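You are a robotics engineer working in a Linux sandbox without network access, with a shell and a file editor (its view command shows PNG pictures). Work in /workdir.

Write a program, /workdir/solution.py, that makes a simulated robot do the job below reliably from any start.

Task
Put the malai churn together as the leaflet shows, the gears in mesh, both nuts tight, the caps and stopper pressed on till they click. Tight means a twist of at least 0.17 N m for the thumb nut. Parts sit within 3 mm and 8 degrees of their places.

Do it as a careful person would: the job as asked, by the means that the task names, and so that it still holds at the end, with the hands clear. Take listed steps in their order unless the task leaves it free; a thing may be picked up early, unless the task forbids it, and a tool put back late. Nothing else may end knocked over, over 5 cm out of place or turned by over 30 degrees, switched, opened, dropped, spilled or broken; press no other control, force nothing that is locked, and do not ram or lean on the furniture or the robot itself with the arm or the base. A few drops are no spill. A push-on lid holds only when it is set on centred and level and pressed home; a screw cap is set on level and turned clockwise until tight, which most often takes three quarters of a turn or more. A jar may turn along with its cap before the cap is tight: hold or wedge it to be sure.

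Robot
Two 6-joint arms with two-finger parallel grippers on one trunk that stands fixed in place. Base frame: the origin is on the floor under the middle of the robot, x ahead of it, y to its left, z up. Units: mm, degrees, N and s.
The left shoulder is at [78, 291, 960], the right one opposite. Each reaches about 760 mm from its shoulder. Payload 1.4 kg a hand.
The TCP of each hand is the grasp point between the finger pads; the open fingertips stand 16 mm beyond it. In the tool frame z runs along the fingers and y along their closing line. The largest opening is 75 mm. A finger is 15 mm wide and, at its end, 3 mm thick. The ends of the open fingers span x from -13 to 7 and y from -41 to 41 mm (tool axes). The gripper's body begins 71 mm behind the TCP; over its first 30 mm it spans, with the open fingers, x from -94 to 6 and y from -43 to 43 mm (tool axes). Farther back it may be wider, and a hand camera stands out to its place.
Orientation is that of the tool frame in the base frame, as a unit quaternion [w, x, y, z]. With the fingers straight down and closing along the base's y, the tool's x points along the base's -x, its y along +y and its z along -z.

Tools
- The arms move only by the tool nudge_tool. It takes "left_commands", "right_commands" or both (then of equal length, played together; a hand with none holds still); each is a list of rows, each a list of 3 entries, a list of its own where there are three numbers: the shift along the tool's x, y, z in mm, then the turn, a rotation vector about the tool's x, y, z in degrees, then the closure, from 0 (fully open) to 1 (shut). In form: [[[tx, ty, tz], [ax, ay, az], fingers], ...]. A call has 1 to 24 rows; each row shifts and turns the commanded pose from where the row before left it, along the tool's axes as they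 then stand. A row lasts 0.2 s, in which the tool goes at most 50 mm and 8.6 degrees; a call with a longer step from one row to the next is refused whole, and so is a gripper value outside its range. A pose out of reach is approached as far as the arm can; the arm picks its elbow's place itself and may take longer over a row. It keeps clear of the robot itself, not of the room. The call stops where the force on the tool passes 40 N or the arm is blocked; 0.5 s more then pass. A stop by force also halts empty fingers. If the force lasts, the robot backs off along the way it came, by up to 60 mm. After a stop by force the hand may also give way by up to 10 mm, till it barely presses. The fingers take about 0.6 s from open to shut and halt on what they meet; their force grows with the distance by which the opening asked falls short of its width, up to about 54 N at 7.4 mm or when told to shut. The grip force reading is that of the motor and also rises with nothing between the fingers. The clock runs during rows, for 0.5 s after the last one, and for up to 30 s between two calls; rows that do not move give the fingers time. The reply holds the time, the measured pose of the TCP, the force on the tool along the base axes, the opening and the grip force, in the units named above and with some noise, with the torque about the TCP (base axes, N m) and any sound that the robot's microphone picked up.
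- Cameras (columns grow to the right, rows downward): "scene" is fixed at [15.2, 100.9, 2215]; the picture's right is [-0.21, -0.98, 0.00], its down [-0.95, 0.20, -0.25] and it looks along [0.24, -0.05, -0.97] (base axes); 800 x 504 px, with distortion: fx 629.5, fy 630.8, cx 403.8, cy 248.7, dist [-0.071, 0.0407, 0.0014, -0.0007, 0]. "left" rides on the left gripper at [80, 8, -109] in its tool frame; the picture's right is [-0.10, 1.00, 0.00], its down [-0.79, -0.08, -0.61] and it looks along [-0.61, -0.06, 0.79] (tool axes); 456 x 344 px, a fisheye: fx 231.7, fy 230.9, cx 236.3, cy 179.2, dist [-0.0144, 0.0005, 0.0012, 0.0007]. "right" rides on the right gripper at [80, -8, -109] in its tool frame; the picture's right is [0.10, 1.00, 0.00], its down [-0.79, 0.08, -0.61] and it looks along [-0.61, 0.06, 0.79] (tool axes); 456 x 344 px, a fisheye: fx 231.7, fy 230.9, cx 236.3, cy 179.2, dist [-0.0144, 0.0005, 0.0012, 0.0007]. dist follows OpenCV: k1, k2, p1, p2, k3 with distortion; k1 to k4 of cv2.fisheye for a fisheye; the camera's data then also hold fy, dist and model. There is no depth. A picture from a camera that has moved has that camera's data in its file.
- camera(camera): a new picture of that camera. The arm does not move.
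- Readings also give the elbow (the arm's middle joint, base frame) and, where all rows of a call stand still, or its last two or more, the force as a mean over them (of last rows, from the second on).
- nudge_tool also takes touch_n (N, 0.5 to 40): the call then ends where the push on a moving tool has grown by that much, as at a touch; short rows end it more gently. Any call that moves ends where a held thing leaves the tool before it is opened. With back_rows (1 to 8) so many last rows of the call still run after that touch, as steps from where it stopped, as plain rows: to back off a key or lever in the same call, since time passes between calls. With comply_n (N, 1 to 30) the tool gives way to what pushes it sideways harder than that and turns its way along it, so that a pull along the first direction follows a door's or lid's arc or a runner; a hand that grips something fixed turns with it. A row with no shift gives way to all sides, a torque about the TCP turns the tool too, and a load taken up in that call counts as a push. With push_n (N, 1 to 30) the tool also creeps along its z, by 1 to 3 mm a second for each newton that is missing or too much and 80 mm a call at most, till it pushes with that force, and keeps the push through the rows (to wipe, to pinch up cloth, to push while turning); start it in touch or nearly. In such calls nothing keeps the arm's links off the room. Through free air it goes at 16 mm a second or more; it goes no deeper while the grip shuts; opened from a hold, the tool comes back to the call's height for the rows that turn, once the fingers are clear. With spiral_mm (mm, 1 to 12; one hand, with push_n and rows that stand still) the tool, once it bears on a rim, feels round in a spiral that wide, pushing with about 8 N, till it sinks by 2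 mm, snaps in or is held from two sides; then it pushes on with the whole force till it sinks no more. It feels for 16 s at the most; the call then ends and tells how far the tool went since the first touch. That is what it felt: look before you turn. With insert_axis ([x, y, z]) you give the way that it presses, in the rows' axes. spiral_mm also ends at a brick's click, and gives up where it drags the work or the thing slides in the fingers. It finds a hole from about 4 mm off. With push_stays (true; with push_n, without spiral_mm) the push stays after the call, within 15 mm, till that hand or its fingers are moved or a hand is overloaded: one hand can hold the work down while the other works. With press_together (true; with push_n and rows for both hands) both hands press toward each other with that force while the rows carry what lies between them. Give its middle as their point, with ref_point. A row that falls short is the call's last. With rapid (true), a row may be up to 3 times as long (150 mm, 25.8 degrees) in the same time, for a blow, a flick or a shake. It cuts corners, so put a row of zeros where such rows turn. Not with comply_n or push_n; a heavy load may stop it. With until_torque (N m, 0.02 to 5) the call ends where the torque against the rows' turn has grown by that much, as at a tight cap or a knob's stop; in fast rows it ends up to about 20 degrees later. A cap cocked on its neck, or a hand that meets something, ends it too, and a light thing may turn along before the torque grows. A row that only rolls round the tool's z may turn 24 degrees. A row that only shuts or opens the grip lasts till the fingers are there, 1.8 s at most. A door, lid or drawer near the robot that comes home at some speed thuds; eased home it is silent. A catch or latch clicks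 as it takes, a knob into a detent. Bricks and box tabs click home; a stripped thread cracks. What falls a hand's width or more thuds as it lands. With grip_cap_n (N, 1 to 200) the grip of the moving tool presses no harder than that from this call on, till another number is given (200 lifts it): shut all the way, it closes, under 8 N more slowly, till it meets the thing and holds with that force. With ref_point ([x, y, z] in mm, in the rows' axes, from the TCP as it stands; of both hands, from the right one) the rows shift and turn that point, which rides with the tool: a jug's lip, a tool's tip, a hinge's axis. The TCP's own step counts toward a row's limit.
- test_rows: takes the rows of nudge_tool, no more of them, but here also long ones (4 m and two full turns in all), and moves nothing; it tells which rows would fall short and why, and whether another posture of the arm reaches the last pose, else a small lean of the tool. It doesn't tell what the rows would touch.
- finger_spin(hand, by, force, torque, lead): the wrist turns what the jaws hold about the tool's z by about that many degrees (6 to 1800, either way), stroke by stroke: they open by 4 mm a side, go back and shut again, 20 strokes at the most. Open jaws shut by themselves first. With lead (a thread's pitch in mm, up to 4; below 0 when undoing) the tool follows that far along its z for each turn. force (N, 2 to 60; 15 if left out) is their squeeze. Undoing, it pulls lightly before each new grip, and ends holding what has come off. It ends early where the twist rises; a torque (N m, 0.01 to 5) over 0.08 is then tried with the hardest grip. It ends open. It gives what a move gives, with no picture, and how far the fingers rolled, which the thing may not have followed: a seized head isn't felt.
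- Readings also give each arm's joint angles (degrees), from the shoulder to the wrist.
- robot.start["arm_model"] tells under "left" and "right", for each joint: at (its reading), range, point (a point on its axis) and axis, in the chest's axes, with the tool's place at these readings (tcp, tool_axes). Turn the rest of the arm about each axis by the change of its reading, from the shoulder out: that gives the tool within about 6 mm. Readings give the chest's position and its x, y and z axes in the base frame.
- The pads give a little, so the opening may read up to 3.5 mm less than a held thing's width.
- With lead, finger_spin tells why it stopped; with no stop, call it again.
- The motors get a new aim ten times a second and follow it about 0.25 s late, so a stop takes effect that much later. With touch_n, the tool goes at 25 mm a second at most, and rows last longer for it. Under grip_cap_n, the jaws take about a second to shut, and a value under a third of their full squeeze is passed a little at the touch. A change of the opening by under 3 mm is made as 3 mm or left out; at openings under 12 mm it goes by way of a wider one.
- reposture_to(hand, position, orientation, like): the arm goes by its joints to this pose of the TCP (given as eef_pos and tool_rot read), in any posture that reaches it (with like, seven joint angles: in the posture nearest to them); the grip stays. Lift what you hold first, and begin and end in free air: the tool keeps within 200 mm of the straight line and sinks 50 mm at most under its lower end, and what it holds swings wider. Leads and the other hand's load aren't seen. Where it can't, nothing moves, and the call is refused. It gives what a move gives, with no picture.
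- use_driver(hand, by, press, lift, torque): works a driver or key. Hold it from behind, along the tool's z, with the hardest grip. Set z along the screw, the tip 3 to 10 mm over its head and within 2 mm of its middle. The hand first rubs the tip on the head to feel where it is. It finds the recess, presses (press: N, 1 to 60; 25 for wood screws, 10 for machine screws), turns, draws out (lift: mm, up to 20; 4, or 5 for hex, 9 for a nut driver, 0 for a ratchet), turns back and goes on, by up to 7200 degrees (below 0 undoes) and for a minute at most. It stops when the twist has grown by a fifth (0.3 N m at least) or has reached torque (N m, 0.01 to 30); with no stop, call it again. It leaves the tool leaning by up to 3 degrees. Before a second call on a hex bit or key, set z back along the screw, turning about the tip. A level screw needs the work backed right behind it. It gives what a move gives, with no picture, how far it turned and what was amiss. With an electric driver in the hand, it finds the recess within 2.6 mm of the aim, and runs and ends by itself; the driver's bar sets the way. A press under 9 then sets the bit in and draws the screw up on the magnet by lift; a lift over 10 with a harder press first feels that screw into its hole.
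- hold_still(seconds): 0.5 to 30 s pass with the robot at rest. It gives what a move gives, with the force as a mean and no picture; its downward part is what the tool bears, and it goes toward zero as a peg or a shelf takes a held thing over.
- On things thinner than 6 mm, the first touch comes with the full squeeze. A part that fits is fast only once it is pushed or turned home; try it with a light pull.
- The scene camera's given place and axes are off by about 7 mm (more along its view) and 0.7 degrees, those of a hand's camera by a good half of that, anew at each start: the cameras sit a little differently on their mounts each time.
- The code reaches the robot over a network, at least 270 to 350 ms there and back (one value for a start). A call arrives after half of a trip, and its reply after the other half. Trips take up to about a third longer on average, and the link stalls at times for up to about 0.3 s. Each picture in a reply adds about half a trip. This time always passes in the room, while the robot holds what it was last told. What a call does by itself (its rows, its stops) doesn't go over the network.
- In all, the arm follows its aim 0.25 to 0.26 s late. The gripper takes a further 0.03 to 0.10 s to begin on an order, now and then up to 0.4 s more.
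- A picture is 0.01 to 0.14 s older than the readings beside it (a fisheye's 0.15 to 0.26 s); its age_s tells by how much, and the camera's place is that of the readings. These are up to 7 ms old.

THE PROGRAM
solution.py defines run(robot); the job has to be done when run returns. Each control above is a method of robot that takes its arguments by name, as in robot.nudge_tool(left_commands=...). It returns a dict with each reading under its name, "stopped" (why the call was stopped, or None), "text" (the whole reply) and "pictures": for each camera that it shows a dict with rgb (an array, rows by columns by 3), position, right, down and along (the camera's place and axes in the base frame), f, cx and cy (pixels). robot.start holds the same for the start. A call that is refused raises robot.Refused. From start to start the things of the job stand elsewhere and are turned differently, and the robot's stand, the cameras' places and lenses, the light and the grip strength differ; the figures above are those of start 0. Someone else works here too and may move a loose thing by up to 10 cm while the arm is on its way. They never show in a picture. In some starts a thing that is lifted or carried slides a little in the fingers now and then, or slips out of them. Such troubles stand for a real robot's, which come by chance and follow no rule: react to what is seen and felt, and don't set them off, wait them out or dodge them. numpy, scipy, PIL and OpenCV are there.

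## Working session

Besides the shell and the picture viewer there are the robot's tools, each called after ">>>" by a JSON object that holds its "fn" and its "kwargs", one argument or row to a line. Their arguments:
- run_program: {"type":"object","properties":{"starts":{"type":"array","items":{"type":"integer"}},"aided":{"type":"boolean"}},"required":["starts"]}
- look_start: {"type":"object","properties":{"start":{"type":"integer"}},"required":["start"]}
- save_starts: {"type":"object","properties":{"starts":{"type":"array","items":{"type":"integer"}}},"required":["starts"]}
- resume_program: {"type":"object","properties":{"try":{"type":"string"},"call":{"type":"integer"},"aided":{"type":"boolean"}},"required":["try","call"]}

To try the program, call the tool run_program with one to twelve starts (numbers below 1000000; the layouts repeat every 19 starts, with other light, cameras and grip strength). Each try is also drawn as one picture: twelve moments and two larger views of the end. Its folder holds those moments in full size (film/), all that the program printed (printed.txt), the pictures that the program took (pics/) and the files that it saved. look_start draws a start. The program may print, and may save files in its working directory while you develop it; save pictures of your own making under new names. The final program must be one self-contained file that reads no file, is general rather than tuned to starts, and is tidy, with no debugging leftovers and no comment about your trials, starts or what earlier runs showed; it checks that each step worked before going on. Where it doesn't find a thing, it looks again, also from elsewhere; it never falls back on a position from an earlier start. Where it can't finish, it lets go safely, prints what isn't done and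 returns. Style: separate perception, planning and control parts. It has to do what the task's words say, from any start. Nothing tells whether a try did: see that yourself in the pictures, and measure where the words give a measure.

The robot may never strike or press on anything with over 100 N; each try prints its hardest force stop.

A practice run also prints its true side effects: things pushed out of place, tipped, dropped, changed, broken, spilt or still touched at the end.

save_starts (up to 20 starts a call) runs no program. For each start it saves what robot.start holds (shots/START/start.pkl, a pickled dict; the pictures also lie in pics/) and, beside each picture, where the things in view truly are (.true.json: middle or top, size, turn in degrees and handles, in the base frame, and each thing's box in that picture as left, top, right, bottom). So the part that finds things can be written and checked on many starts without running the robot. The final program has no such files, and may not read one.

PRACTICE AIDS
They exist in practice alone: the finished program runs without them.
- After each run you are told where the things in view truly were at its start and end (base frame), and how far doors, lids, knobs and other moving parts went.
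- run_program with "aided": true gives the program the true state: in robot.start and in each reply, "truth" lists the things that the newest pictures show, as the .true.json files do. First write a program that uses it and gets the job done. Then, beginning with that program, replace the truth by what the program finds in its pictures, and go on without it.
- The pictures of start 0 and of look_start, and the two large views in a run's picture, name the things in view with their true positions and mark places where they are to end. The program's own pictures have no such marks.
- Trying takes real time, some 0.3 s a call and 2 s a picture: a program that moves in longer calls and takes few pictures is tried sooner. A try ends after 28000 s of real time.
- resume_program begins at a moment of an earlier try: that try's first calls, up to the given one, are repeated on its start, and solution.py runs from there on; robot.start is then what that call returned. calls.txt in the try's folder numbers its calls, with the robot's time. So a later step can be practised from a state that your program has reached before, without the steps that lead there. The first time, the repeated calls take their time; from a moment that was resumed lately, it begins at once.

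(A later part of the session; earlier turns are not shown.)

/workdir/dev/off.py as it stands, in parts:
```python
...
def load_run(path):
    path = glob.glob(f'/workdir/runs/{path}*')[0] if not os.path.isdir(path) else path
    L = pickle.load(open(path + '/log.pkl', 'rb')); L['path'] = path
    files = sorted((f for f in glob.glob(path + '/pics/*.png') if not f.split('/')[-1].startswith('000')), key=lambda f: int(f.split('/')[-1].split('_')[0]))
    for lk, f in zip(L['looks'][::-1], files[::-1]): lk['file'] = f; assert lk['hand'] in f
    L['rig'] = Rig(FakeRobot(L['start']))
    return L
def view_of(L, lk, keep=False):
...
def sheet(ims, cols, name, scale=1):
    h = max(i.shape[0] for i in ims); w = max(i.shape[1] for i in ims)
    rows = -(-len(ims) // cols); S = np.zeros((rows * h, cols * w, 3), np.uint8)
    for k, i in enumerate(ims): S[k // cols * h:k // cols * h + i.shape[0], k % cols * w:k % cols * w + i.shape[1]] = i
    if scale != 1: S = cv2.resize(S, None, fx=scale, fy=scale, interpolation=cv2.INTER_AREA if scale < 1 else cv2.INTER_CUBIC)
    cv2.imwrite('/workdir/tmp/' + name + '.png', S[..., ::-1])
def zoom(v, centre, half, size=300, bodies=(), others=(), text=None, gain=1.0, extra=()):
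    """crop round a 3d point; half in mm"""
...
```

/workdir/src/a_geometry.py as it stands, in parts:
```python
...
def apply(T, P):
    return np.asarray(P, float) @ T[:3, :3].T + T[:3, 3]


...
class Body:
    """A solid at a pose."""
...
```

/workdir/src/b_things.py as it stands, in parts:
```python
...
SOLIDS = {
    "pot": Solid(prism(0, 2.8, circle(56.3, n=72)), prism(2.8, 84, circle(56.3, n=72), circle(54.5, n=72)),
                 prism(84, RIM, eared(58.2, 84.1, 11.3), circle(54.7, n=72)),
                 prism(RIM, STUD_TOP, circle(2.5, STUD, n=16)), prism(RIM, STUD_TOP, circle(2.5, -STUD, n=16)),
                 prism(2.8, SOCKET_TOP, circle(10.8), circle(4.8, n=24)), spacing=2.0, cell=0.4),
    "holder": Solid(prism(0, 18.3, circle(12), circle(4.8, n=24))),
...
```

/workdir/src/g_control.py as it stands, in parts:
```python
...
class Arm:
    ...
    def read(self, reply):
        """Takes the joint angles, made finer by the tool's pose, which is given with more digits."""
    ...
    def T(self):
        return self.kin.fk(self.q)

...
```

```bash
cd /workdir; awk -F'[][ ]' '$2>=1290' runs/022_start2/log.txt | grep -v -E "trim|  turned| shut | lid 0| spindle 0" | sed -E 's/ +/ /g; s/\.0,/,/g; s/\.0\]/]/g' | awk -F'[][ ]' '$2<=1345 || ($2>=1470 && $2<=1540) || ($2>=1740 && $2<=1850)' | cut -c1-175 | grep -v " pot 0.[3-9]" | head -120
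```

```text
[1291 83s] press 30 [ 0.8 -0.4 33.9] [314.11 -28.14 861.11] 3.8 0.0
[1293 83s] PUSHED False TRUE [310, -34, 838] yaw -170 tilt 24 err [-0.8 -1. -5.5]
[1293 83s] ===== nut ck_1293 rss 348
[1293 83s] MOUNT right score 19.1 lean 0
[1296 83s] confirm nut borne 0.49 alike 0.84 [-0.88 -0.76 0.1 -0. -0.05 0. ] TRUE [458, -294, 757] yaw 103 tilt 0 err [-0.2 -0.3 0.9]
[1298 83s] at [-0.21 0.61 1.62 0.21 -0.4 0.19] lean 0 right [ 2. 49. 83. 48. 92. -2.]
[1299 83s] closed [-0.11 0.51 1.63 0.21 -0.42 0.19] 23.5 25.1
[1301 83s] held 0.44 0.53 [-0.01 0.02 0.31 -0.02 0.28 0. ] off grip [-0.02 -0.01 1.93 0.17 0.69 0.19] TRUE [458, -293, 792] yaw 104 tilt 0 err [-0.9 -0.7 -0.1]
[1304 83s] held 0.40 0.47 [ 0.01 0.02 0.07 -0. 0.16 0. ] off grip [-0.02 0.01 2. 0.17 0.85 0.19] TRUE [267, 36, 883] yaw 157 tilt 1 err [-3. 0.9 0.7]
[1307 84s] held 0.36 0.40 [ 0.06 0. -0.03 -0. -0.03 -0. ] off grip [0.05 0.01 1.98 0.17 0.82 0.19] TRUE [269, 37, 857] yaw 157 tilt 1 err [-1. -0.3 0. ]
[1307 84s] hover gap 5.0 miss [ 0.78 -0.58] turn [ 0.18 -0.42 0.24]
[1312 84s] held 0.36 0.41 [ 0.01 -0.01 -0.02 -0. -0.01 0. ] off grip [0.06 0. 1.95 0.17 0.81 0.19] TRUE [270, 36, 857] yaw 157 tilt 1 err [-1.1 0.2 0.8]
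[1312 84s] hover gap 6.0 miss [0.1 0.31] turn [ 0.36 -0.3 0.26]
[1313 84s] dip to 6.1 of 4.3 [-5.1 -5.1 -1.1]
[1313 84s] DOWN [ 0.56 0.35 0.72 -1.65 1. -0.26] [-5.1 -5.1 -1.1]
[1318 84s] PLACED nut high 3.1 borne 0.38 TRUE [270, 36, 844] yaw 159 tilt 0 err [-2.4 -2.1 0.3]
[1331 85s] POT UNSEEN 0.24
[1470 87s] wring 0.20 turned 1.0 felt 0.29 23.5 [-0.5 0.3 -0.03]
[1471 87s] wring 0.20 turned 1.9 felt 0.27 23.5 [-0.27 0.28 -0. ]
[1472 87s] wring 0.25 turned 2.9 felt 0.23 23.5 [-0.17 0.2 -0.05]
[1473 87s] wring 0.25 turned 4.1 felt 0.27 23.1 [-0.51 0.66 -0.01]
[1474 87s] wring 0.30 turned 5.9 felt 0.19 23.1 [-0.51 1.32 -0.06]
[1475 87s] wring 0.30 turned 8.6 felt -0.02 22.4 [-0.77 1.01 0.06]
[1476 87s] wring 0.35 turned 12.7 felt 0.29 22.1 [-0.1 1.23 0.03]
[1477 87s] wring 0.35 turned 15.2 felt 0.36 22.1 [-0.23 1.4 0.06]
[1478 87s] wring 0.40 turned 17.9 felt 0.40 22.1 [-0.07 1.26 0.12]
[1478 87s] WRUNG 0.38 over 0.10, turned 21, height 0.1
[1482 87s] SCREWED True high 1.4 borne 0.35 TRUE [268, 35, 838] yaw 145 tilt 0 err [-1.4 0.2 0.2]
[1482 87s] ===== nut ck_1482 rss 348
[1482 88s] MOUNT right score 18.2 lean 0
[1486 88s] confirm nut borne 0.38 alike 0.83 [-1.59 -0.45 0.1 -0.89 -1.03 -0. ] TRUE [501, -226, 757] yaw -1 tilt 0 err [-0.5 0.6 1.2]
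[1488 88s] at [-3.43 0.21 -3.11 0.58 0.18 0.06] lean 1 right [11. 60. 63. 57. 92. -3.]
[1496 88s] closed [-3.16 2.39 -4.66 0.75 -1.14 0.32] 22.8 25.1
[1498 88s] held 0.41 0.00 [-0.57 -0.01 0.31 -0.03 0.8 0. ] off grip [-2.59 -0.04 -4.15 0.2 2.12 0.29] TRUE [500, -224, 792] yaw -3 tilt 0 err [-0.6 0.3 0.6]
[1500 88s] held 0.42 0.50 [-0.11 -0.01 0.24 -0.01 0.39 0. ] off grip [-2.7 -0.05 -3.91 0.19 2.51 0.29] TRUE [387, -48, 886] yaw 25 tilt 1 err [-0.3 0.2 1.4]
[1503 88s] held 0.32 0.32 [ 0.05 0.01 0. -0.01 0.01 0. ] off grip [-2.65 -0.04 -3.91 0.18 2.52 0.29] TRUE [388, -47, 856] yaw 25 tilt 1 err [-1.2 1.9 1. ]
[1503 88s] hover gap 5.0 miss [2.13 1.1 ] turn [-0.79 0.11 -0.47]
[1511 89s] held 0.29 0.30 [ 0.02 0.02 -0.02 -0. 0. 0. ] off grip [-2.62 -0.01 -3.93 0.18 2.52 0.29] TRUE [389, -45, 853] yaw 25 tilt 2 err [-0.9 0.8 1.1]
[1511 89s] hover gap 2.5 miss [ 0.11 -0.51] turn [-0.92 0.49 -0.43]
[1519 89s] held 0.24 0.24 [ 0.01 0.02 -0.04 -0. -0.03 -0. ] off grip [-2.62 0.01 -3.97 0.17 2.49 0.29] TRUE [389, -46, 849] yaw 25 tilt 2 err [-0.7 1.4 0.3]
[1519 89s] hover gap -2.1 miss [-0.65 -0.78] turn [-1.02 0.82 -0.45]
[1527 89s] held 0.24 0.24 [-0. 0.01 -0.02 -0. -0.01 0. ] off grip [-2.62 0.01 -3.99 0.17 2.48 0.29] TRUE [389, -46, 847] yaw 25 tilt 2 err [-1.8 1.9 0.8]
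[1527 89s] hover gap -4.0 miss [-0.99 -1.31] turn [-1.05 0.76 -0.58]
[1535 89s] held 0.20 0.26 [-0.2 -0.03 -0.05 0. 0.03 0. ] off grip [-2.82 -0.02 -4.04 0.17 2.51 0.29] TRUE [389, -47, 844] yaw 22 tilt 0 err [-1.4 1.7 1.3]
[1535 89s] hover gap -6.4 miss [-2.01 -1. ] turn [-0.8 1.09 -0.89]
[1536 89s] dip to 6.1 of 4.3 [5.1 3. 4.3]
[1536 89s] DOWN [ 0.19 0.11 0.68 0.8 -1.15 0.94] [5.1 3. 4.3]
[1764 93s] wring 0.10 turned -0.0 felt 0.17 22.4 [-0.1 -0.04 0.2 ]
[1765 93s] wring 0.10 turned 0.0 felt 0.20 22.4 [-0.24 -0.15 0.3 ]
[1766 93s] wring 0.15 turned 0.2 felt 0.26 22.4 [-0.29 -0.29 0.43]
[1767 93s] wring 0.15 turned 0.7 felt 0.26 22.4 [-0.54 -0.62 0.44]
[1768 93s] wring 0.20 turned 1.3 felt 0.25 22.4 [-2.05 -2.08 0.67]
[1769 93s] wring 0.20 turned 2.6 felt 0.31 22.4 [-3.3 -3.11 0.61]
[1770 93s] wring 0.25 turned 3.9 felt 0.32 22.4 [-5.43 -4.89 0.87]
[1771 93s] wring 0.25 turned 5.7 felt 0.32 22.4 [-7.09 -5.99 0.79]
[1772 93s] wring 0.30 turned 7.3 felt 0.33 22.4 [-10.12 -8.35 1.07]
[1773 93s] wring 0.30 turned 9.9 felt 0.37 22.4 [-13.25 -10.34 1.47]
[1774 93s] wring 0.35 turned 12.3 felt 0.35 22.4 [-15.27 -11.74 1.83]
[1775 93s] wring 0.35 turned 15.4 felt 0.43 22.4 [-16.76 -12.37 2.02]
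[1775 93s] WRUNG 0.39 over 0.11, turned 18, height 0.1
[1779 94s] POT UNSEEN 0.16
[1779 94s] SCREWED True high 5.3 borne 0.08 TRUE [368, -68, 838] yaw -7 tilt 0 err [15.6 15.4 0.9]
[1779 94s] ===== crank ck_1779 rss 348
[1779 94s] MOUNT right score 14.5 lean 13
[1782 94s] confirm crank borne 0.55 alike 0.85 [-0.95 -0.51 -0.06 0.23 -0.21 -0.06] TRUE [411, -157, 771] yaw 46 tilt 0 err [-0.3 0.4 0.5]
[1784 94s] at [-7.39 5.25 0.91 0.33 -0.07 0.45] lean 13 right [ 28. 33. 107. 37. 79. -78.]
[1791 94s] closed [-1.14 1.83 1.93 -2.58 -2.67 1.03] 13.6 14.8
[1793 94s] SLID [ 0.51 0.11 1.89 -1.54 -2.93 0.68]
[1793 94s] held 0.26 0.60 [-2.37 -0.13 0.31 0.56 0.28 -0.55] off grip [-1.86 0.97 3.54 -1.11 -2.99 0.86] TRUE [408, -157, 809] yaw 46 tilt 1 err [-0.5 2.2 0.5]
[1795 94s] held 0.68 0.68 [ 0.03 -0.04 -0.21 0.26 -0.01 -0.02] off grip [-1.83 0.94 3.32 -0.86 -3.01 0.84] TRUE [351, 25, 917] yaw -38 tilt 1 err [-1.6 1.3 1.1]
[1795 94s] POT UNSEEN 0.14
[1830 97s] FOUND CHURN 0.11 TRUE [320, -14, 792] yaw 132 tilt 0 err [-6.8 56.6 0.1]
[1832 97s] held 0.69 0.71 [ 0.01 -0.29 -0.23 0.57 -0.04 0.01] off grip [-1.81 0.65 3.1 -0.28 -3.05 0.83] TRUE [352, 26, 916] yaw -39 tilt 1 err [-2.2 1.9 0.6]
[1832 97s] POT UNSEEN 0.15
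```

```bash
cd /workdir; awk -F'[][ ]' '$2>=185 && $2<=345' runs/022_start0/log.txt | grep -E "RESTAGE|confirm| at |closed|held|put high|examine|SLID" | sed -E 's/ +/ /g; s/\.0,/,/g; s/\.0\]/]/g' | cut -c1-190 | grep -v -E "^\[2[2-7]" | head -40; cat > dev/h2.py <<'EOF'
exec(open('/workdir/dev/off.py').read())
L=load_run(sys.argv[1]); a,b=int(sys.argv[2]),int(sys.argv[3]); half=float(sys.argv[4]) if len(sys.argv)>4 else 55
ims=[]
for lk in L['looks']:
    if a<=lk['call']<=b and lk['by'] not in ('look_at','survey'):
        v=view_of(L,lk); T=v.tool
        bodies=[Body(lk['held'][0],SOLIDS[lk['held'][0]],T@lk['held'][1])] if lk['held'] and len(sys.argv)>5 else []
        ims.append(zoom(v,apply(T,[0,0,16]),half,330,bodies,text=f"{lk['call']} {lk['by']}",gain=1.3))
sheet(ims[:16],4,'a')
print(L['calls'][lk['call']-1][2].get('truth')[0])
EOF
python3 dev/h2.py 022_start0 185 300 >/dev/null; python3 - <<'EOF'
exec(open('/workdir/dev/off.py').read())
L=load_run('022_start0'); ims=[]
for lk in L['looks']:
    if (185<=lk['call']<=205 or 280<=lk['call']<=360) and lk['by'] not in ('look_at','survey'):
        v=view_of(L,lk); T=v.tool
        ims.append(zoom(v,apply(T,[0,0,16]),60,330,[],text=f"{lk['call']} {lk['by']}",gain=1.3))
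sheet(ims[:16],4,'a')
print([t for t in L['start']['truth'] if 'paddle' in t['name']])
EOF
```

```text
[187 30s] confirm paddle borne 0.59 alike 0.91 [-0.71 -0.15 0.17 0.66 -0.24 -0.14] TRUE [317, 383, 751] yaw -140 tilt 90 err [ 0.2 0.4 -0.3]
[189 30s] at [-0.36 0.04 1.38 0.04 0.12 0.18] lean 2 left [-22. 31. 118. 31. 91. 17.]
[193 30s] closed [ 1.18 0.27 0.97 0.08 -0.25 0.18] 17.1 18.3
[195 30s] held 0.65 0.70 [-0.56 -0.25 1.8 -0.04 -2.66 -0.56] off grip [ 0.81 -0.16 2.87 -0.14 -2.38 -0.38] TRUE [317, 383, 785] yaw -140 tilt 90 err [ 0.9 -0.1 -2.2]
[198 30s] held 0.82 0.81 [ 0.66 0.13 -1.73 -0.03 1.89 0.2 ] off grip [ 1.48 -0.04 1.14 -0.17 -0.49 -0.18] TRUE [404, 389, 795] yaw 164 tilt 35 err [-0.1 0. 0.3]
[200 30s] put high -0.4 [-0.2 -0.17 -0.4 -0.05 -0.12 -0.01] lean 55 [-7.2 1.8 4. ]
[212 31s] examine paddle [404.96 389.8 ] 0.73 ('paddle', 'tilt 0', True, 'TRUE [404, 382, 759] yaw 160 tilt 0 err [0.3 0.1 0.3]') [166, 166, 165]
[215 32s] confirm paddle borne 0.66 alike 0.88 [ 0.29 0.05 0.07 -0.08 -0. 0.09] TRUE [404, 382, 759] yaw 160 tilt 0 err [0.6 0.2 0.3]
[217 32s] at [ 0.23 -0.22 1.36 0.04 0.01 0.17] lean 13 left [-13. 32. 113. 24. 90. -3.]
[218 32s] closed [ 0.44 -0.85 1.52 0.04 -0.02 0.1 ] 21.0 21.8
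[283 34s] confirm paddle borne 0.54 alike 0.92 [-0.1 2.32 -0.76 -0.19 -1.11 -0.22] TRUE [323, 510, 751] yaw -102 tilt 90 err [ 0.1 2.9 -1.5]
[285 34s] at [-0.21 -0.22 1.49 0.15 0.06 -0.28] lean 19 left [-33. 25. 128. 14. 104. 41.]
[289 34s] closed [-0.09 -0.21 0.15 0.17 0.14 -0.28] 17.0 18.3
[291 34s] held 0.58 0.00 [ 0.12 -0.06 0.05 0.06 0.19 0.06] off grip [ 0.17 0.03 0.35 0.11 0.34 -0.23] TRUE [322, 509, 785] yaw -103 tilt 90 err [ 0.4 3.5 -1. ]
[295 34s] held 0.64 0.00 [-0.1 0.14 0.07 0. -0.15 -0.44] off grip [ 0.07 0.17 0.42 0.11 0.19 -0.67] TRUE [404, 388, 804] yaw -165 tilt 35 err [ 1.6 0.6 -1.7]
[297 34s] put high -0.5 [-2.85 -0.43 -0.45 0.2 0.71 -0.01] lean 55 [-3.8 -0.7 4.6]
[309 35s] examine paddle [402.71 389.32] 0.46 ('paddle', 'tilt 90', False, 'TRUE [396, 391, 761] yaw -175 tilt 90 err [ 0.8 -0.6 0.6]') [166, 165, 166]
[309 36s] RESTAGE paddle tilt 90 -> 145 score 10.5 [405.91 395.17 778.59] cost 0.7 graze 0.0
[312 36s] confirm paddle borne 0.65 alike 0.79 [ 3.63 0.17 0.07 -0.9 2.34 2.99] TRUE [396, 391, 761] yaw -175 tilt 90 err [ 4.9 -0.4 0.7]
[314 36s] at [ 1.08 -0.34 2.11 -0.01 -0.31 -0.05] lean 24 left [-16. 22. 133. 4. 86. -11.]
[317 36s] closed [-0.15 -1.18 -0.52 -0.18 0.21 -0.11] 17.1 18.3
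[319 36s] held 0.56 0.00 [ 0.27 0.23 0.02 -0.01 0.21 -0.67] off grip [-0.11 0.26 -0.33 -0.16 0.07 -0.67] TRUE [396, 389, 795] yaw -174 tilt 91 err [ 4.2 -0.1 0.9]
[322 36s] held 0.40 0.00 [ 0.5 0.23 1.02 -0.01 1.29 -0.56] off grip [ 0.38 0.5 0.69 -0.17 1.37 -1.24] TRUE [400, 390, 802] yaw -161 tilt 35 err [ 3.6 0. -1.3]
[324 36s] put high 1.4 [-3.04 0.5 1.4 0.58 1. -0.13] lean 55 [-2.1 -0.6 4.6]
[325 36s] put high 0.9 [-2.8 -0.1 0.92 0.59 0.96 -0.21] lean 55 [-1.5 2.2 5.3]
[337 37s] examine paddle [401.61 390.38] 0.41 ('paddle', 'tilt 90', False, 'TRUE [395, 394, 761] yaw -170 tilt 90 err [0.2 0.5 0.6]') [165, 166, 166]
[337 37s] RESTAGE paddle tilt 90 -> 145 score 10.6 [405.91 395.17 778.59] cost 0.7 graze 0.0
[340 37s] confirm paddle borne 0.25 alike 0.58 [-0.16 0.17 0.12 0.64 1.1 -1.62] TRUE [395, 394, 761] yaw -170 tilt 90 err [-0.2 0.6 0.6]
[342 37s] at [ 0.2 -0.1 2.16 0.12 -0.19 -0.08] lean 28 left [-15. 19. 140. -6. 92. -1.]
[345 37s] closed [-0.81 -0.69 0.34 -0.05 0.13 -0.11] 17.1 18.3
[{'name': 'churn paddle', 'centre': [317.0, 383.0, 751.0], 'size': [90.0, 22.0, 18.0], 'yaw': -140.0, 'tilt': 90, 'foot_top_z': [731.0, 770.0]}, {'name': 'churn paddle', 'centre': [323.0, 510.0, 751.0], 'size': [90.0, 22.0, 18.0], 'yaw': -102.0, 'tilt': 90, 'foot_top_z': [731.0, 770.0]}, {'name': 'paddle spacer', 'centre': [464.0, 241.0, 754.0], 'size': [20.0, 20.0, 8.0], 'yaw': 150.0, 'tilt': 0, 'foot_top_z': [750.0, 758.0]}, {'name': 'paddle board', 'centre': [470.0, 361.0, 754.0], 'size': [250.0, 280.0, 29.0], 'yaw': -98.0, 'tilt': 0, 'foot_top_z': [740.0, 769.0]}]
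```

View /workdir/tmp/a.png

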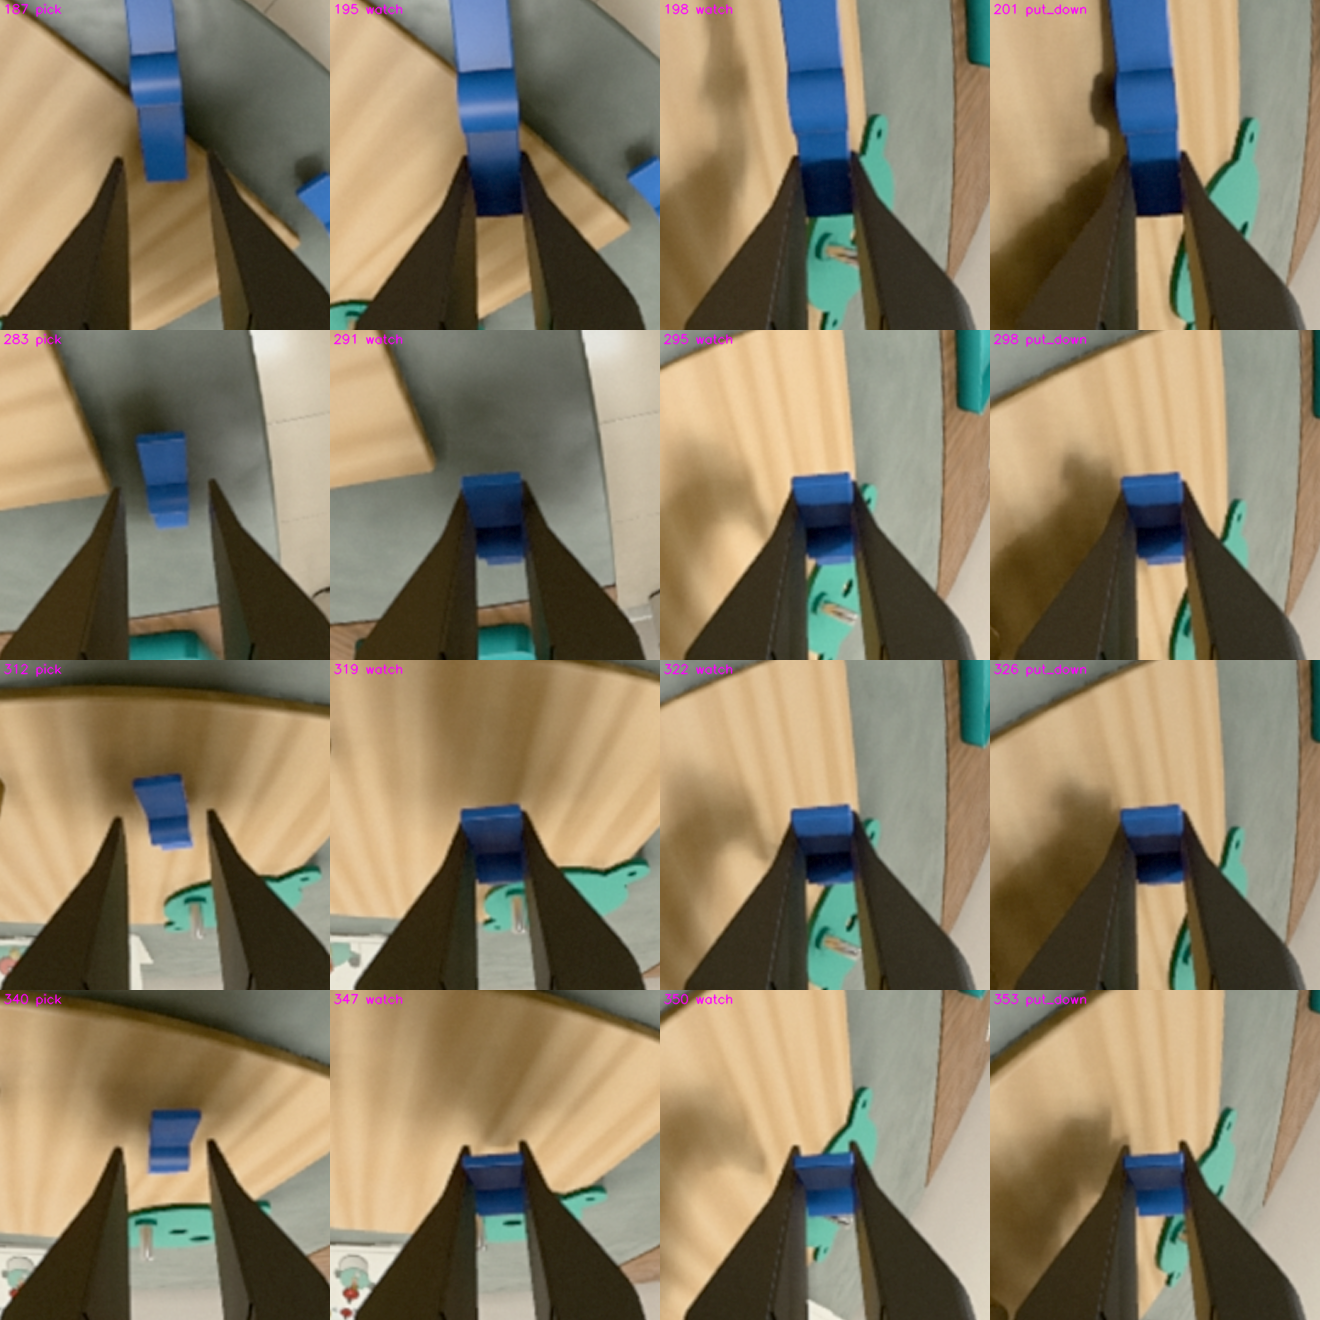

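```bash
cd /workdir; awk -F'[][ ]' '$2>=465' runs/022_start5/log.txt | grep -E "RESTAGE|confirm| at |closed|held|put high|examine|SLID|TROUBLE|!!|MOUNT|dip|wigg|PRESS|PLACED" | sed -E 's/ +/ /g; s/\.0,/,/g; s/\.0\]/]/g; s/off grip \[[^]]*\]//' | cut -c1-160 | awk -F'[][ ]' '$2<=625 || $2>=780' | head -75; python3 - <<'EOF'
exec(open('/workdir/dev/off.py').read())
L=load_run('022_start5'); ims=[]
for lk in L['looks']:
    if (470<=lk['call']<=600 or 790<=lk['call']<=860) and lk['by'] not in ('look_at','survey'):
        v=view_of(L,lk); T=v.tool
        ims.append(zoom(v,apply(T,[0,0,16]),32,220,[],text=f"{lk['call']} {lk['by']}",gain=1.3))
sheet(ims[:30],6,'a')
EOF
```

```text
[469 39s] PLACED ring high -1.3 borne 0.49 TRUE [342, 29, 838] yaw -103 tilt 0 err [ 2.1 -0.2 -0.2]
[469 40s] RESTAGE bush tilt 96 -> 90 score 12.6 [ 381.13 -155.14 761.8 ] cost 2.0 graze 0.0
[472 41s] confirm bush borne 0.53 alike 0.43 [ 0.51 -0.95 -0.28 0.23 -5. 0.08] TRUE [257, -195, 751] yaw -84 tilt 90 err [ 1.4 -0. -2.8]
[474 41s] at [-4.02 -7.24 -2.6 -0.88 1.3 -0.46] lean 9 right [ 22. 30. 128. 33. 89. 19.]
[482 41s] closed [-3.17 -4.53 -1.99 1.94 2.08 -2.06] 21.3 23.6
[484 41s] SLID [-0.31 0.21 -3.45 0.1 12.69 0.59]
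[484 41s] held 0.31 0.56 [-0.64 0.04 4.08 -0.18 14.33 0.45]  TRUE [258, -200, 781] yaw -88 tilt 90 err [ 1.3 -1.6 -5.9]
[486 41s] held 0.69 0.39 [ 0.78 -0.08 -1.26 -0.08 -0.85 0.41]  TRUE [374, -153, 790] yaw -138 tilt 93 err [ 2.6 -4.2 -4.7]
[488 41s] put high -3.2 [ 0.55 -3.4 -3.2 -0.61 -0.07 0.28] lean 8 [ 2.5 0.2 -1.3]
[499 42s] examine bush [ 376.69 -154.51] 0.48 ('bush', 'tilt 89', False, 'TRUE [376, -152, 761] yaw -131 tilt 90 err [ 1.5 -0.3 -1. ]') [148, 150, 154]
[499 43s] RESTAGE bush tilt 89 -> 20 score 3.0 [ 374.76 -152.73 752.73] cost 2.0 graze 0.0
[504 43s] confirm bush borne 0.55 alike 0.61 [-1. 0.1 0.38 0.62 0.74 -0.24] TRUE [376, -152, 761] yaw -131 tilt 90 err [ 0.5 -0.2 -0.5]
[506 43s] at [ 3.63 -1.86 0.38 -0.18 -0.19 0.23] lean 32 right [ 31. 21. 137. -2. 114. 70.]
[514 43s] closed [ 6.03 -3.8 0.58 3.3 2.05 -0.6 ] 22.7 23.6
[516 43s] held 0.61 0.61 [-1.17 -0.2 -0.33 0.49 -0.95 1.07]  TRUE [375, -153, 788] yaw -132 tilt 90 err [ 1.3 -2.1 0.5]
[519 43s] held 0.71 0.71 [ 0.11 -0.06 -0.55 0.11 -1.17 0.28]  TRUE [375, -155, 782] yaw -98 tilt 22 err [-0.6 -3.5 -1.1]
[521 43s] !! stopped in row 7 (right hand): the arm was blocked (hand on something outside); the commanded pose is now the measured one None
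[522 43s] TROUBLE the right arm fell short: stopped in row 7 (right hand): the arm was blocked (hand on something outside); the commanded pose is now the measur
[527 43s] held 0.66 0.67 [ 0.19 -0.03 -0.16 0.11 0.68 0.26]  TRUE [379, -148, 796] yaw -126 tilt 89 err [-1.3 -0.1 1.2]
[529 43s] put high 5.7 [ 2.78 3.38 5.74 0.51 -0.82 0.22] lean 29 [-0.2 0.2 3.5]
[530 43s] put high 4.9 [ 3.31 2.45 4.87 0.48 -0.81 0.02] lean 29 [-2.8 -1.6 2.2]
[531 43s] put high 4.9 [ 3.26 2.36 4.87 0.52 -0.77 0. ] lean 29 [-1.4 -1.2 1.7]
[542 45s] examine bush [ 379.41 -150.06] 0.53 ('bush', 'tilt 89', False, 'TRUE [380, -151, 761] yaw -131 tilt 90 err [0.3 0.5 0.2]') [156, 154, 155]
[542 46s] RESTAGE bush tilt 89 -> 90 score 18.4 [ 382.52 -147.26 761.8 ] cost 0.0 graze 0.0
[546 46s] confirm bush borne 0.55 alike 0.68 [-0.45 -0.49 -0.09 0.4 0.5 -1.27] TRUE [380, -151, 761] yaw -131 tilt 90 err [-0.1 0.2 0.2]
[548 46s] at [ 2.48 3.06 7.36 0.48 -0.81 -0.05] lean 2 right [ 20. 37. 105. 38. 91. 61.]
[558 46s] closed [ 2.66 1.09 4.79 -0.16 -0.67 -0.08] 21.0 23.6
[560 46s] held 0.63 0.63 [-0.44 0.22 0.84 -0.01 0.35 -0.42]  TRUE [384, -147, 802] yaw -133 tilt 90 err [ 0.1 -1. -1.4]
[562 46s] held 0.65 0.62 [-0.32 0.01 0.51 -0. -0.04 0.02]  TRUE [377, -147, 797] yaw -76 tilt 92 err [ 0.9 0.9 -1.2]
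[564 46s] put high 4.4 [ 1.9 2.35 4.41 0.45 -0.65 0.06] lean 2 [-0.5 1.9 2.6]
[565 46s] put high 3.0 [ 1.41 2.15 3.03 0.36 -0.49 0.11] lean 2 [-3.7 -1.5 1.6]
[566 46s] put high 2.8 [ 1.57 1.82 2.77 0.43 -0.42 0.04] lean 2 [-4.1 -1.7 1.7]
[577 48s] examine bush [ 377.69 -147.57] 0.47 ('bush', 'tilt 91', False, 'TRUE [377, -148, 761] yaw -71 tilt 90 err [1. 0.6 0.2]') [156, 154, 155]
[577 48s] RESTAGE bush tilt 91 -> 20 score 9.4 [ 375.48 -152.69 752.72] cost 0.0 graze 0.0
[580 48s] confirm bush borne 0.55 alike 0.44 [-2.45 -1.2 0.28 0.07 -0.22 0.12] TRUE [377, -148, 761] yaw -71 tilt 90 err [-1.5 -0.6 0.4]
[582 48s] at [ 3.42 3.64 5.78 0.6 -0.74 0.4 ] lean 41 right [ 29. 21. 147. -30. 97. 7.]
[588 48s] closed [ 1.5 1.58 3.25 -0.1 -0.21 0.04] 21.1 23.6
[590 48s] SLID [ -1.62 -0.69 -10.29 -7.63 22.11 0. ]
[590 48s] held 0.23 0.65 [ 8.27 -0.08 6.56 -0.03 25.86 -0.03]  TRUE [377, -148, 792] yaw -69 tilt 89 err [-1.8 -0.8 -0.5]
[594 48s] held 0.43 0.41 [-0.18 0.09 0.87 0.04 -1.98 0.03]  TRUE [377, -151, 792] yaw -111 tilt 44 err [-0.9 2. 0.1]
[596 48s] put high 2.3 [ 1.56 0.71 2.26 0.21 -0.44 -0.13] lean 6 [0.1 0.7 2.4]
[608 50s] examine bush [ 375.96 -149.97] 0.35 ('bush', 'tilt 180', True, 'TRUE [376, -149, 760] yaw -118 tilt 58 err [-0.8 2.7 -3. ]') [155, 154, 154]
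[620 51s] examine bush [ 378.3 -148.68] 0.32 ('bush', 'tilt 0', True, 'TRUE [376, -149, 760] yaw -118 tilt 58 err [-4.8 -0.3 -3.1]') [155, 154, 154]
[791 80s] examine bush [ 375.08 -157.8 ] 0.38 ('bush', 'tilt 91', False, 'TRUE [376, -149, 760] yaw -118 tilt 58 err [2.5 4.6 0.4]') [154, 153, 154]
[791 81s] RESTAGE bush tilt 91 -> 15 score 8.1 [ 374.64 -152.04 752.05] cost 1.0 graze 0.0
[794 81s] confirm bush borne 0.30 alike 0.53 [-1. 1.75 -0.1 -0.31 0.18 0.25] TRUE [376, -149, 760] yaw -118 tilt 58 err [1.6 6.4 0.3]
[796 81s] at [ 1.03 -0.19 2.59 0.11 -0.15 -0.12] lean 40 right [ 18. 23. 138. -13. 65. -33.]
[799 81s] closed [-0.36 -0.2 -0.46 0.03 0.3 -0.05] 23.0 23.6
[801 81s] held 0.37 0.39 [-0.83 0.08 -0. -0.56 -2.47 -0.69]  TRUE [375, -150, 793] yaw -117 tilt 57 err [2.7 6.7 1. ]
[806 81s] SLID [ 0.91 5.46 -8.02 21.19 -3.88 -0.53]
[806 81s] held 0.36 0.56 [-0.54 -0.02 9.78 -0.05 21.34 0.02]  TRUE [375, -148, 795] yaw -100 tilt 122 err [ -0.2 0.2 -15.5]
[808 81s] put high -2.2 [ 0.44 -0.6 -2.18 -0.1 -0. -0.07] lean 16 [0.3 1.4 2.6]
[820 82s] examine bush [ 375.46 -151.05] 0.52 ('bush', 'tilt 90', False, 'TRUE [372, -143, 761] yaw -153 tilt 90 err [-0.3 -0.2 0.5]') [152, 153, 153]
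[820 82s] RESTAGE bush tilt 90 -> 20 score 8.8 [ 372.26 -150. 752.72] cost 0.0 graze 0.0
[826 82s] confirm bush borne 0.53 alike 0.84 [-0.71 -0.05 -0.01 0.97 0.46 0.83] TRUE [372, -143, 761] yaw -153 tilt 90 err [-0.9 -0.2 0.4]
[828 82s] at [-1.97 0.39 1.99 -0.1 0.32 -0.08] lean 22 right [ 11. 39. 111. 34. 71. 72.]
[845 82s] closed [-0.71 1.34 1.44 -0.38 -0.09 0.3 ] 21.4 23.6
[847 83s] held 0.52 0.56 [-0.66 0.08 -0.01 -0.04 -1.13 0.15]  TRUE [373, -143, 795] yaw -153 tilt 90 err [-1.1 -0.8 -0.4]
[850 83s] held 0.56 0.00 [ 0.08 -0.01 -0.34 -0.03 -0.02 0.1 ]  TRUE [374, -150, 788] yaw -158 tilt 20 err [-1.1 -0. -0.6]
[852 83s] put high -0.9 [ 1.04 -0.41 -0.93 0.17 -0.19 -0.16] lean 50 [-3.7 -2.5 4.5]
[863 84s] examine bush [ 375.7 -149.59] 0.58 ('bush', 'tilt 0', True, 'TRUE [374, -148, 757] yaw -159 tilt 0 err [ 0.5 0. -0.2]') [153, 152, 153]
[863 84s] MOUNT right score 18.4 lean 0
[866 85s] confirm bush borne 0.41 alike 0.58 [-0.49 0.28 -0.02 -0.04 -0.09 -0. ] TRUE [374, -148, 757] yaw -159 tilt 0 err [ 0. 0.3 -0.2]
[868 85s] at [-0.26 -0.27 1.17 -0.03 0.01 0. ] lean 0 right [27. 40. 99. 40. 92. -1.]
[869 85s] closed [ 0.09 -0.15 1.26 0. -0.09 0. ] 22.5 23.6
[871 85s] held 0.55 0.55 [ 0.65 0.22 -0.36 0.09 1.29 -0. ]  TRUE [374, -148, 791] yaw -159 tilt 0 err [-0.9 -0.3 0.4]
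[873 85s] held 0.55 0.56 [ 0.48 -0.04 -0.62 0.04 1.64 0. ]  TRUE [320, -8, 900] yaw -145 tilt 1 err [-1.2 0.2 1. ]
[876 85s] SLID [-0.26 -0.37 -2.74 -4.06 4.57 -0.03]
[876 85s] held 0.35 0.50 [ 0.62 -0.07 2.64 0.04 6.3 0. ]  TRUE [318, -6, 877] yaw -145 tilt 3 err [-0.4 0.6 -1. ]
[884 85s] held 0.34 0.44 [ 0.03 -0.08 0.03 0.02 0.1 -0. ]  TRUE [324, -5, 877] yaw -145 tilt 4 err [ 1.8 1.3 -1.5]
[892 85s] held 0.42 0.39 [-0.11 -0.01 0.04 0.01 -0.15 -0. ]  TRUE [316, -4, 878] yaw -145 tilt 3 err [-1.9 -0.5 -1. ]
[900 85s] SLID [ 0.18 0.28 2.65 3.93 -4.41 0.22]
[900 85s] held 0.35 0.46 [-0.63 -0.09 -2.57 0. -6.01 0.01]  TRUE [324, -6, 878] yaw -145 tilt 5 err [1.7 1.3 1. ]
[908 85s] held 0.34 0.43 [ 0.05 0.04 -0.09 -0. 0.1 0. ]  TRUE [316, -5, 879] yaw -145 tilt 3 err [-1.6 0.4 1.5]
[909 85s] dip to 7.3 of 5.0 [-1.7 -4. 0. ]
```

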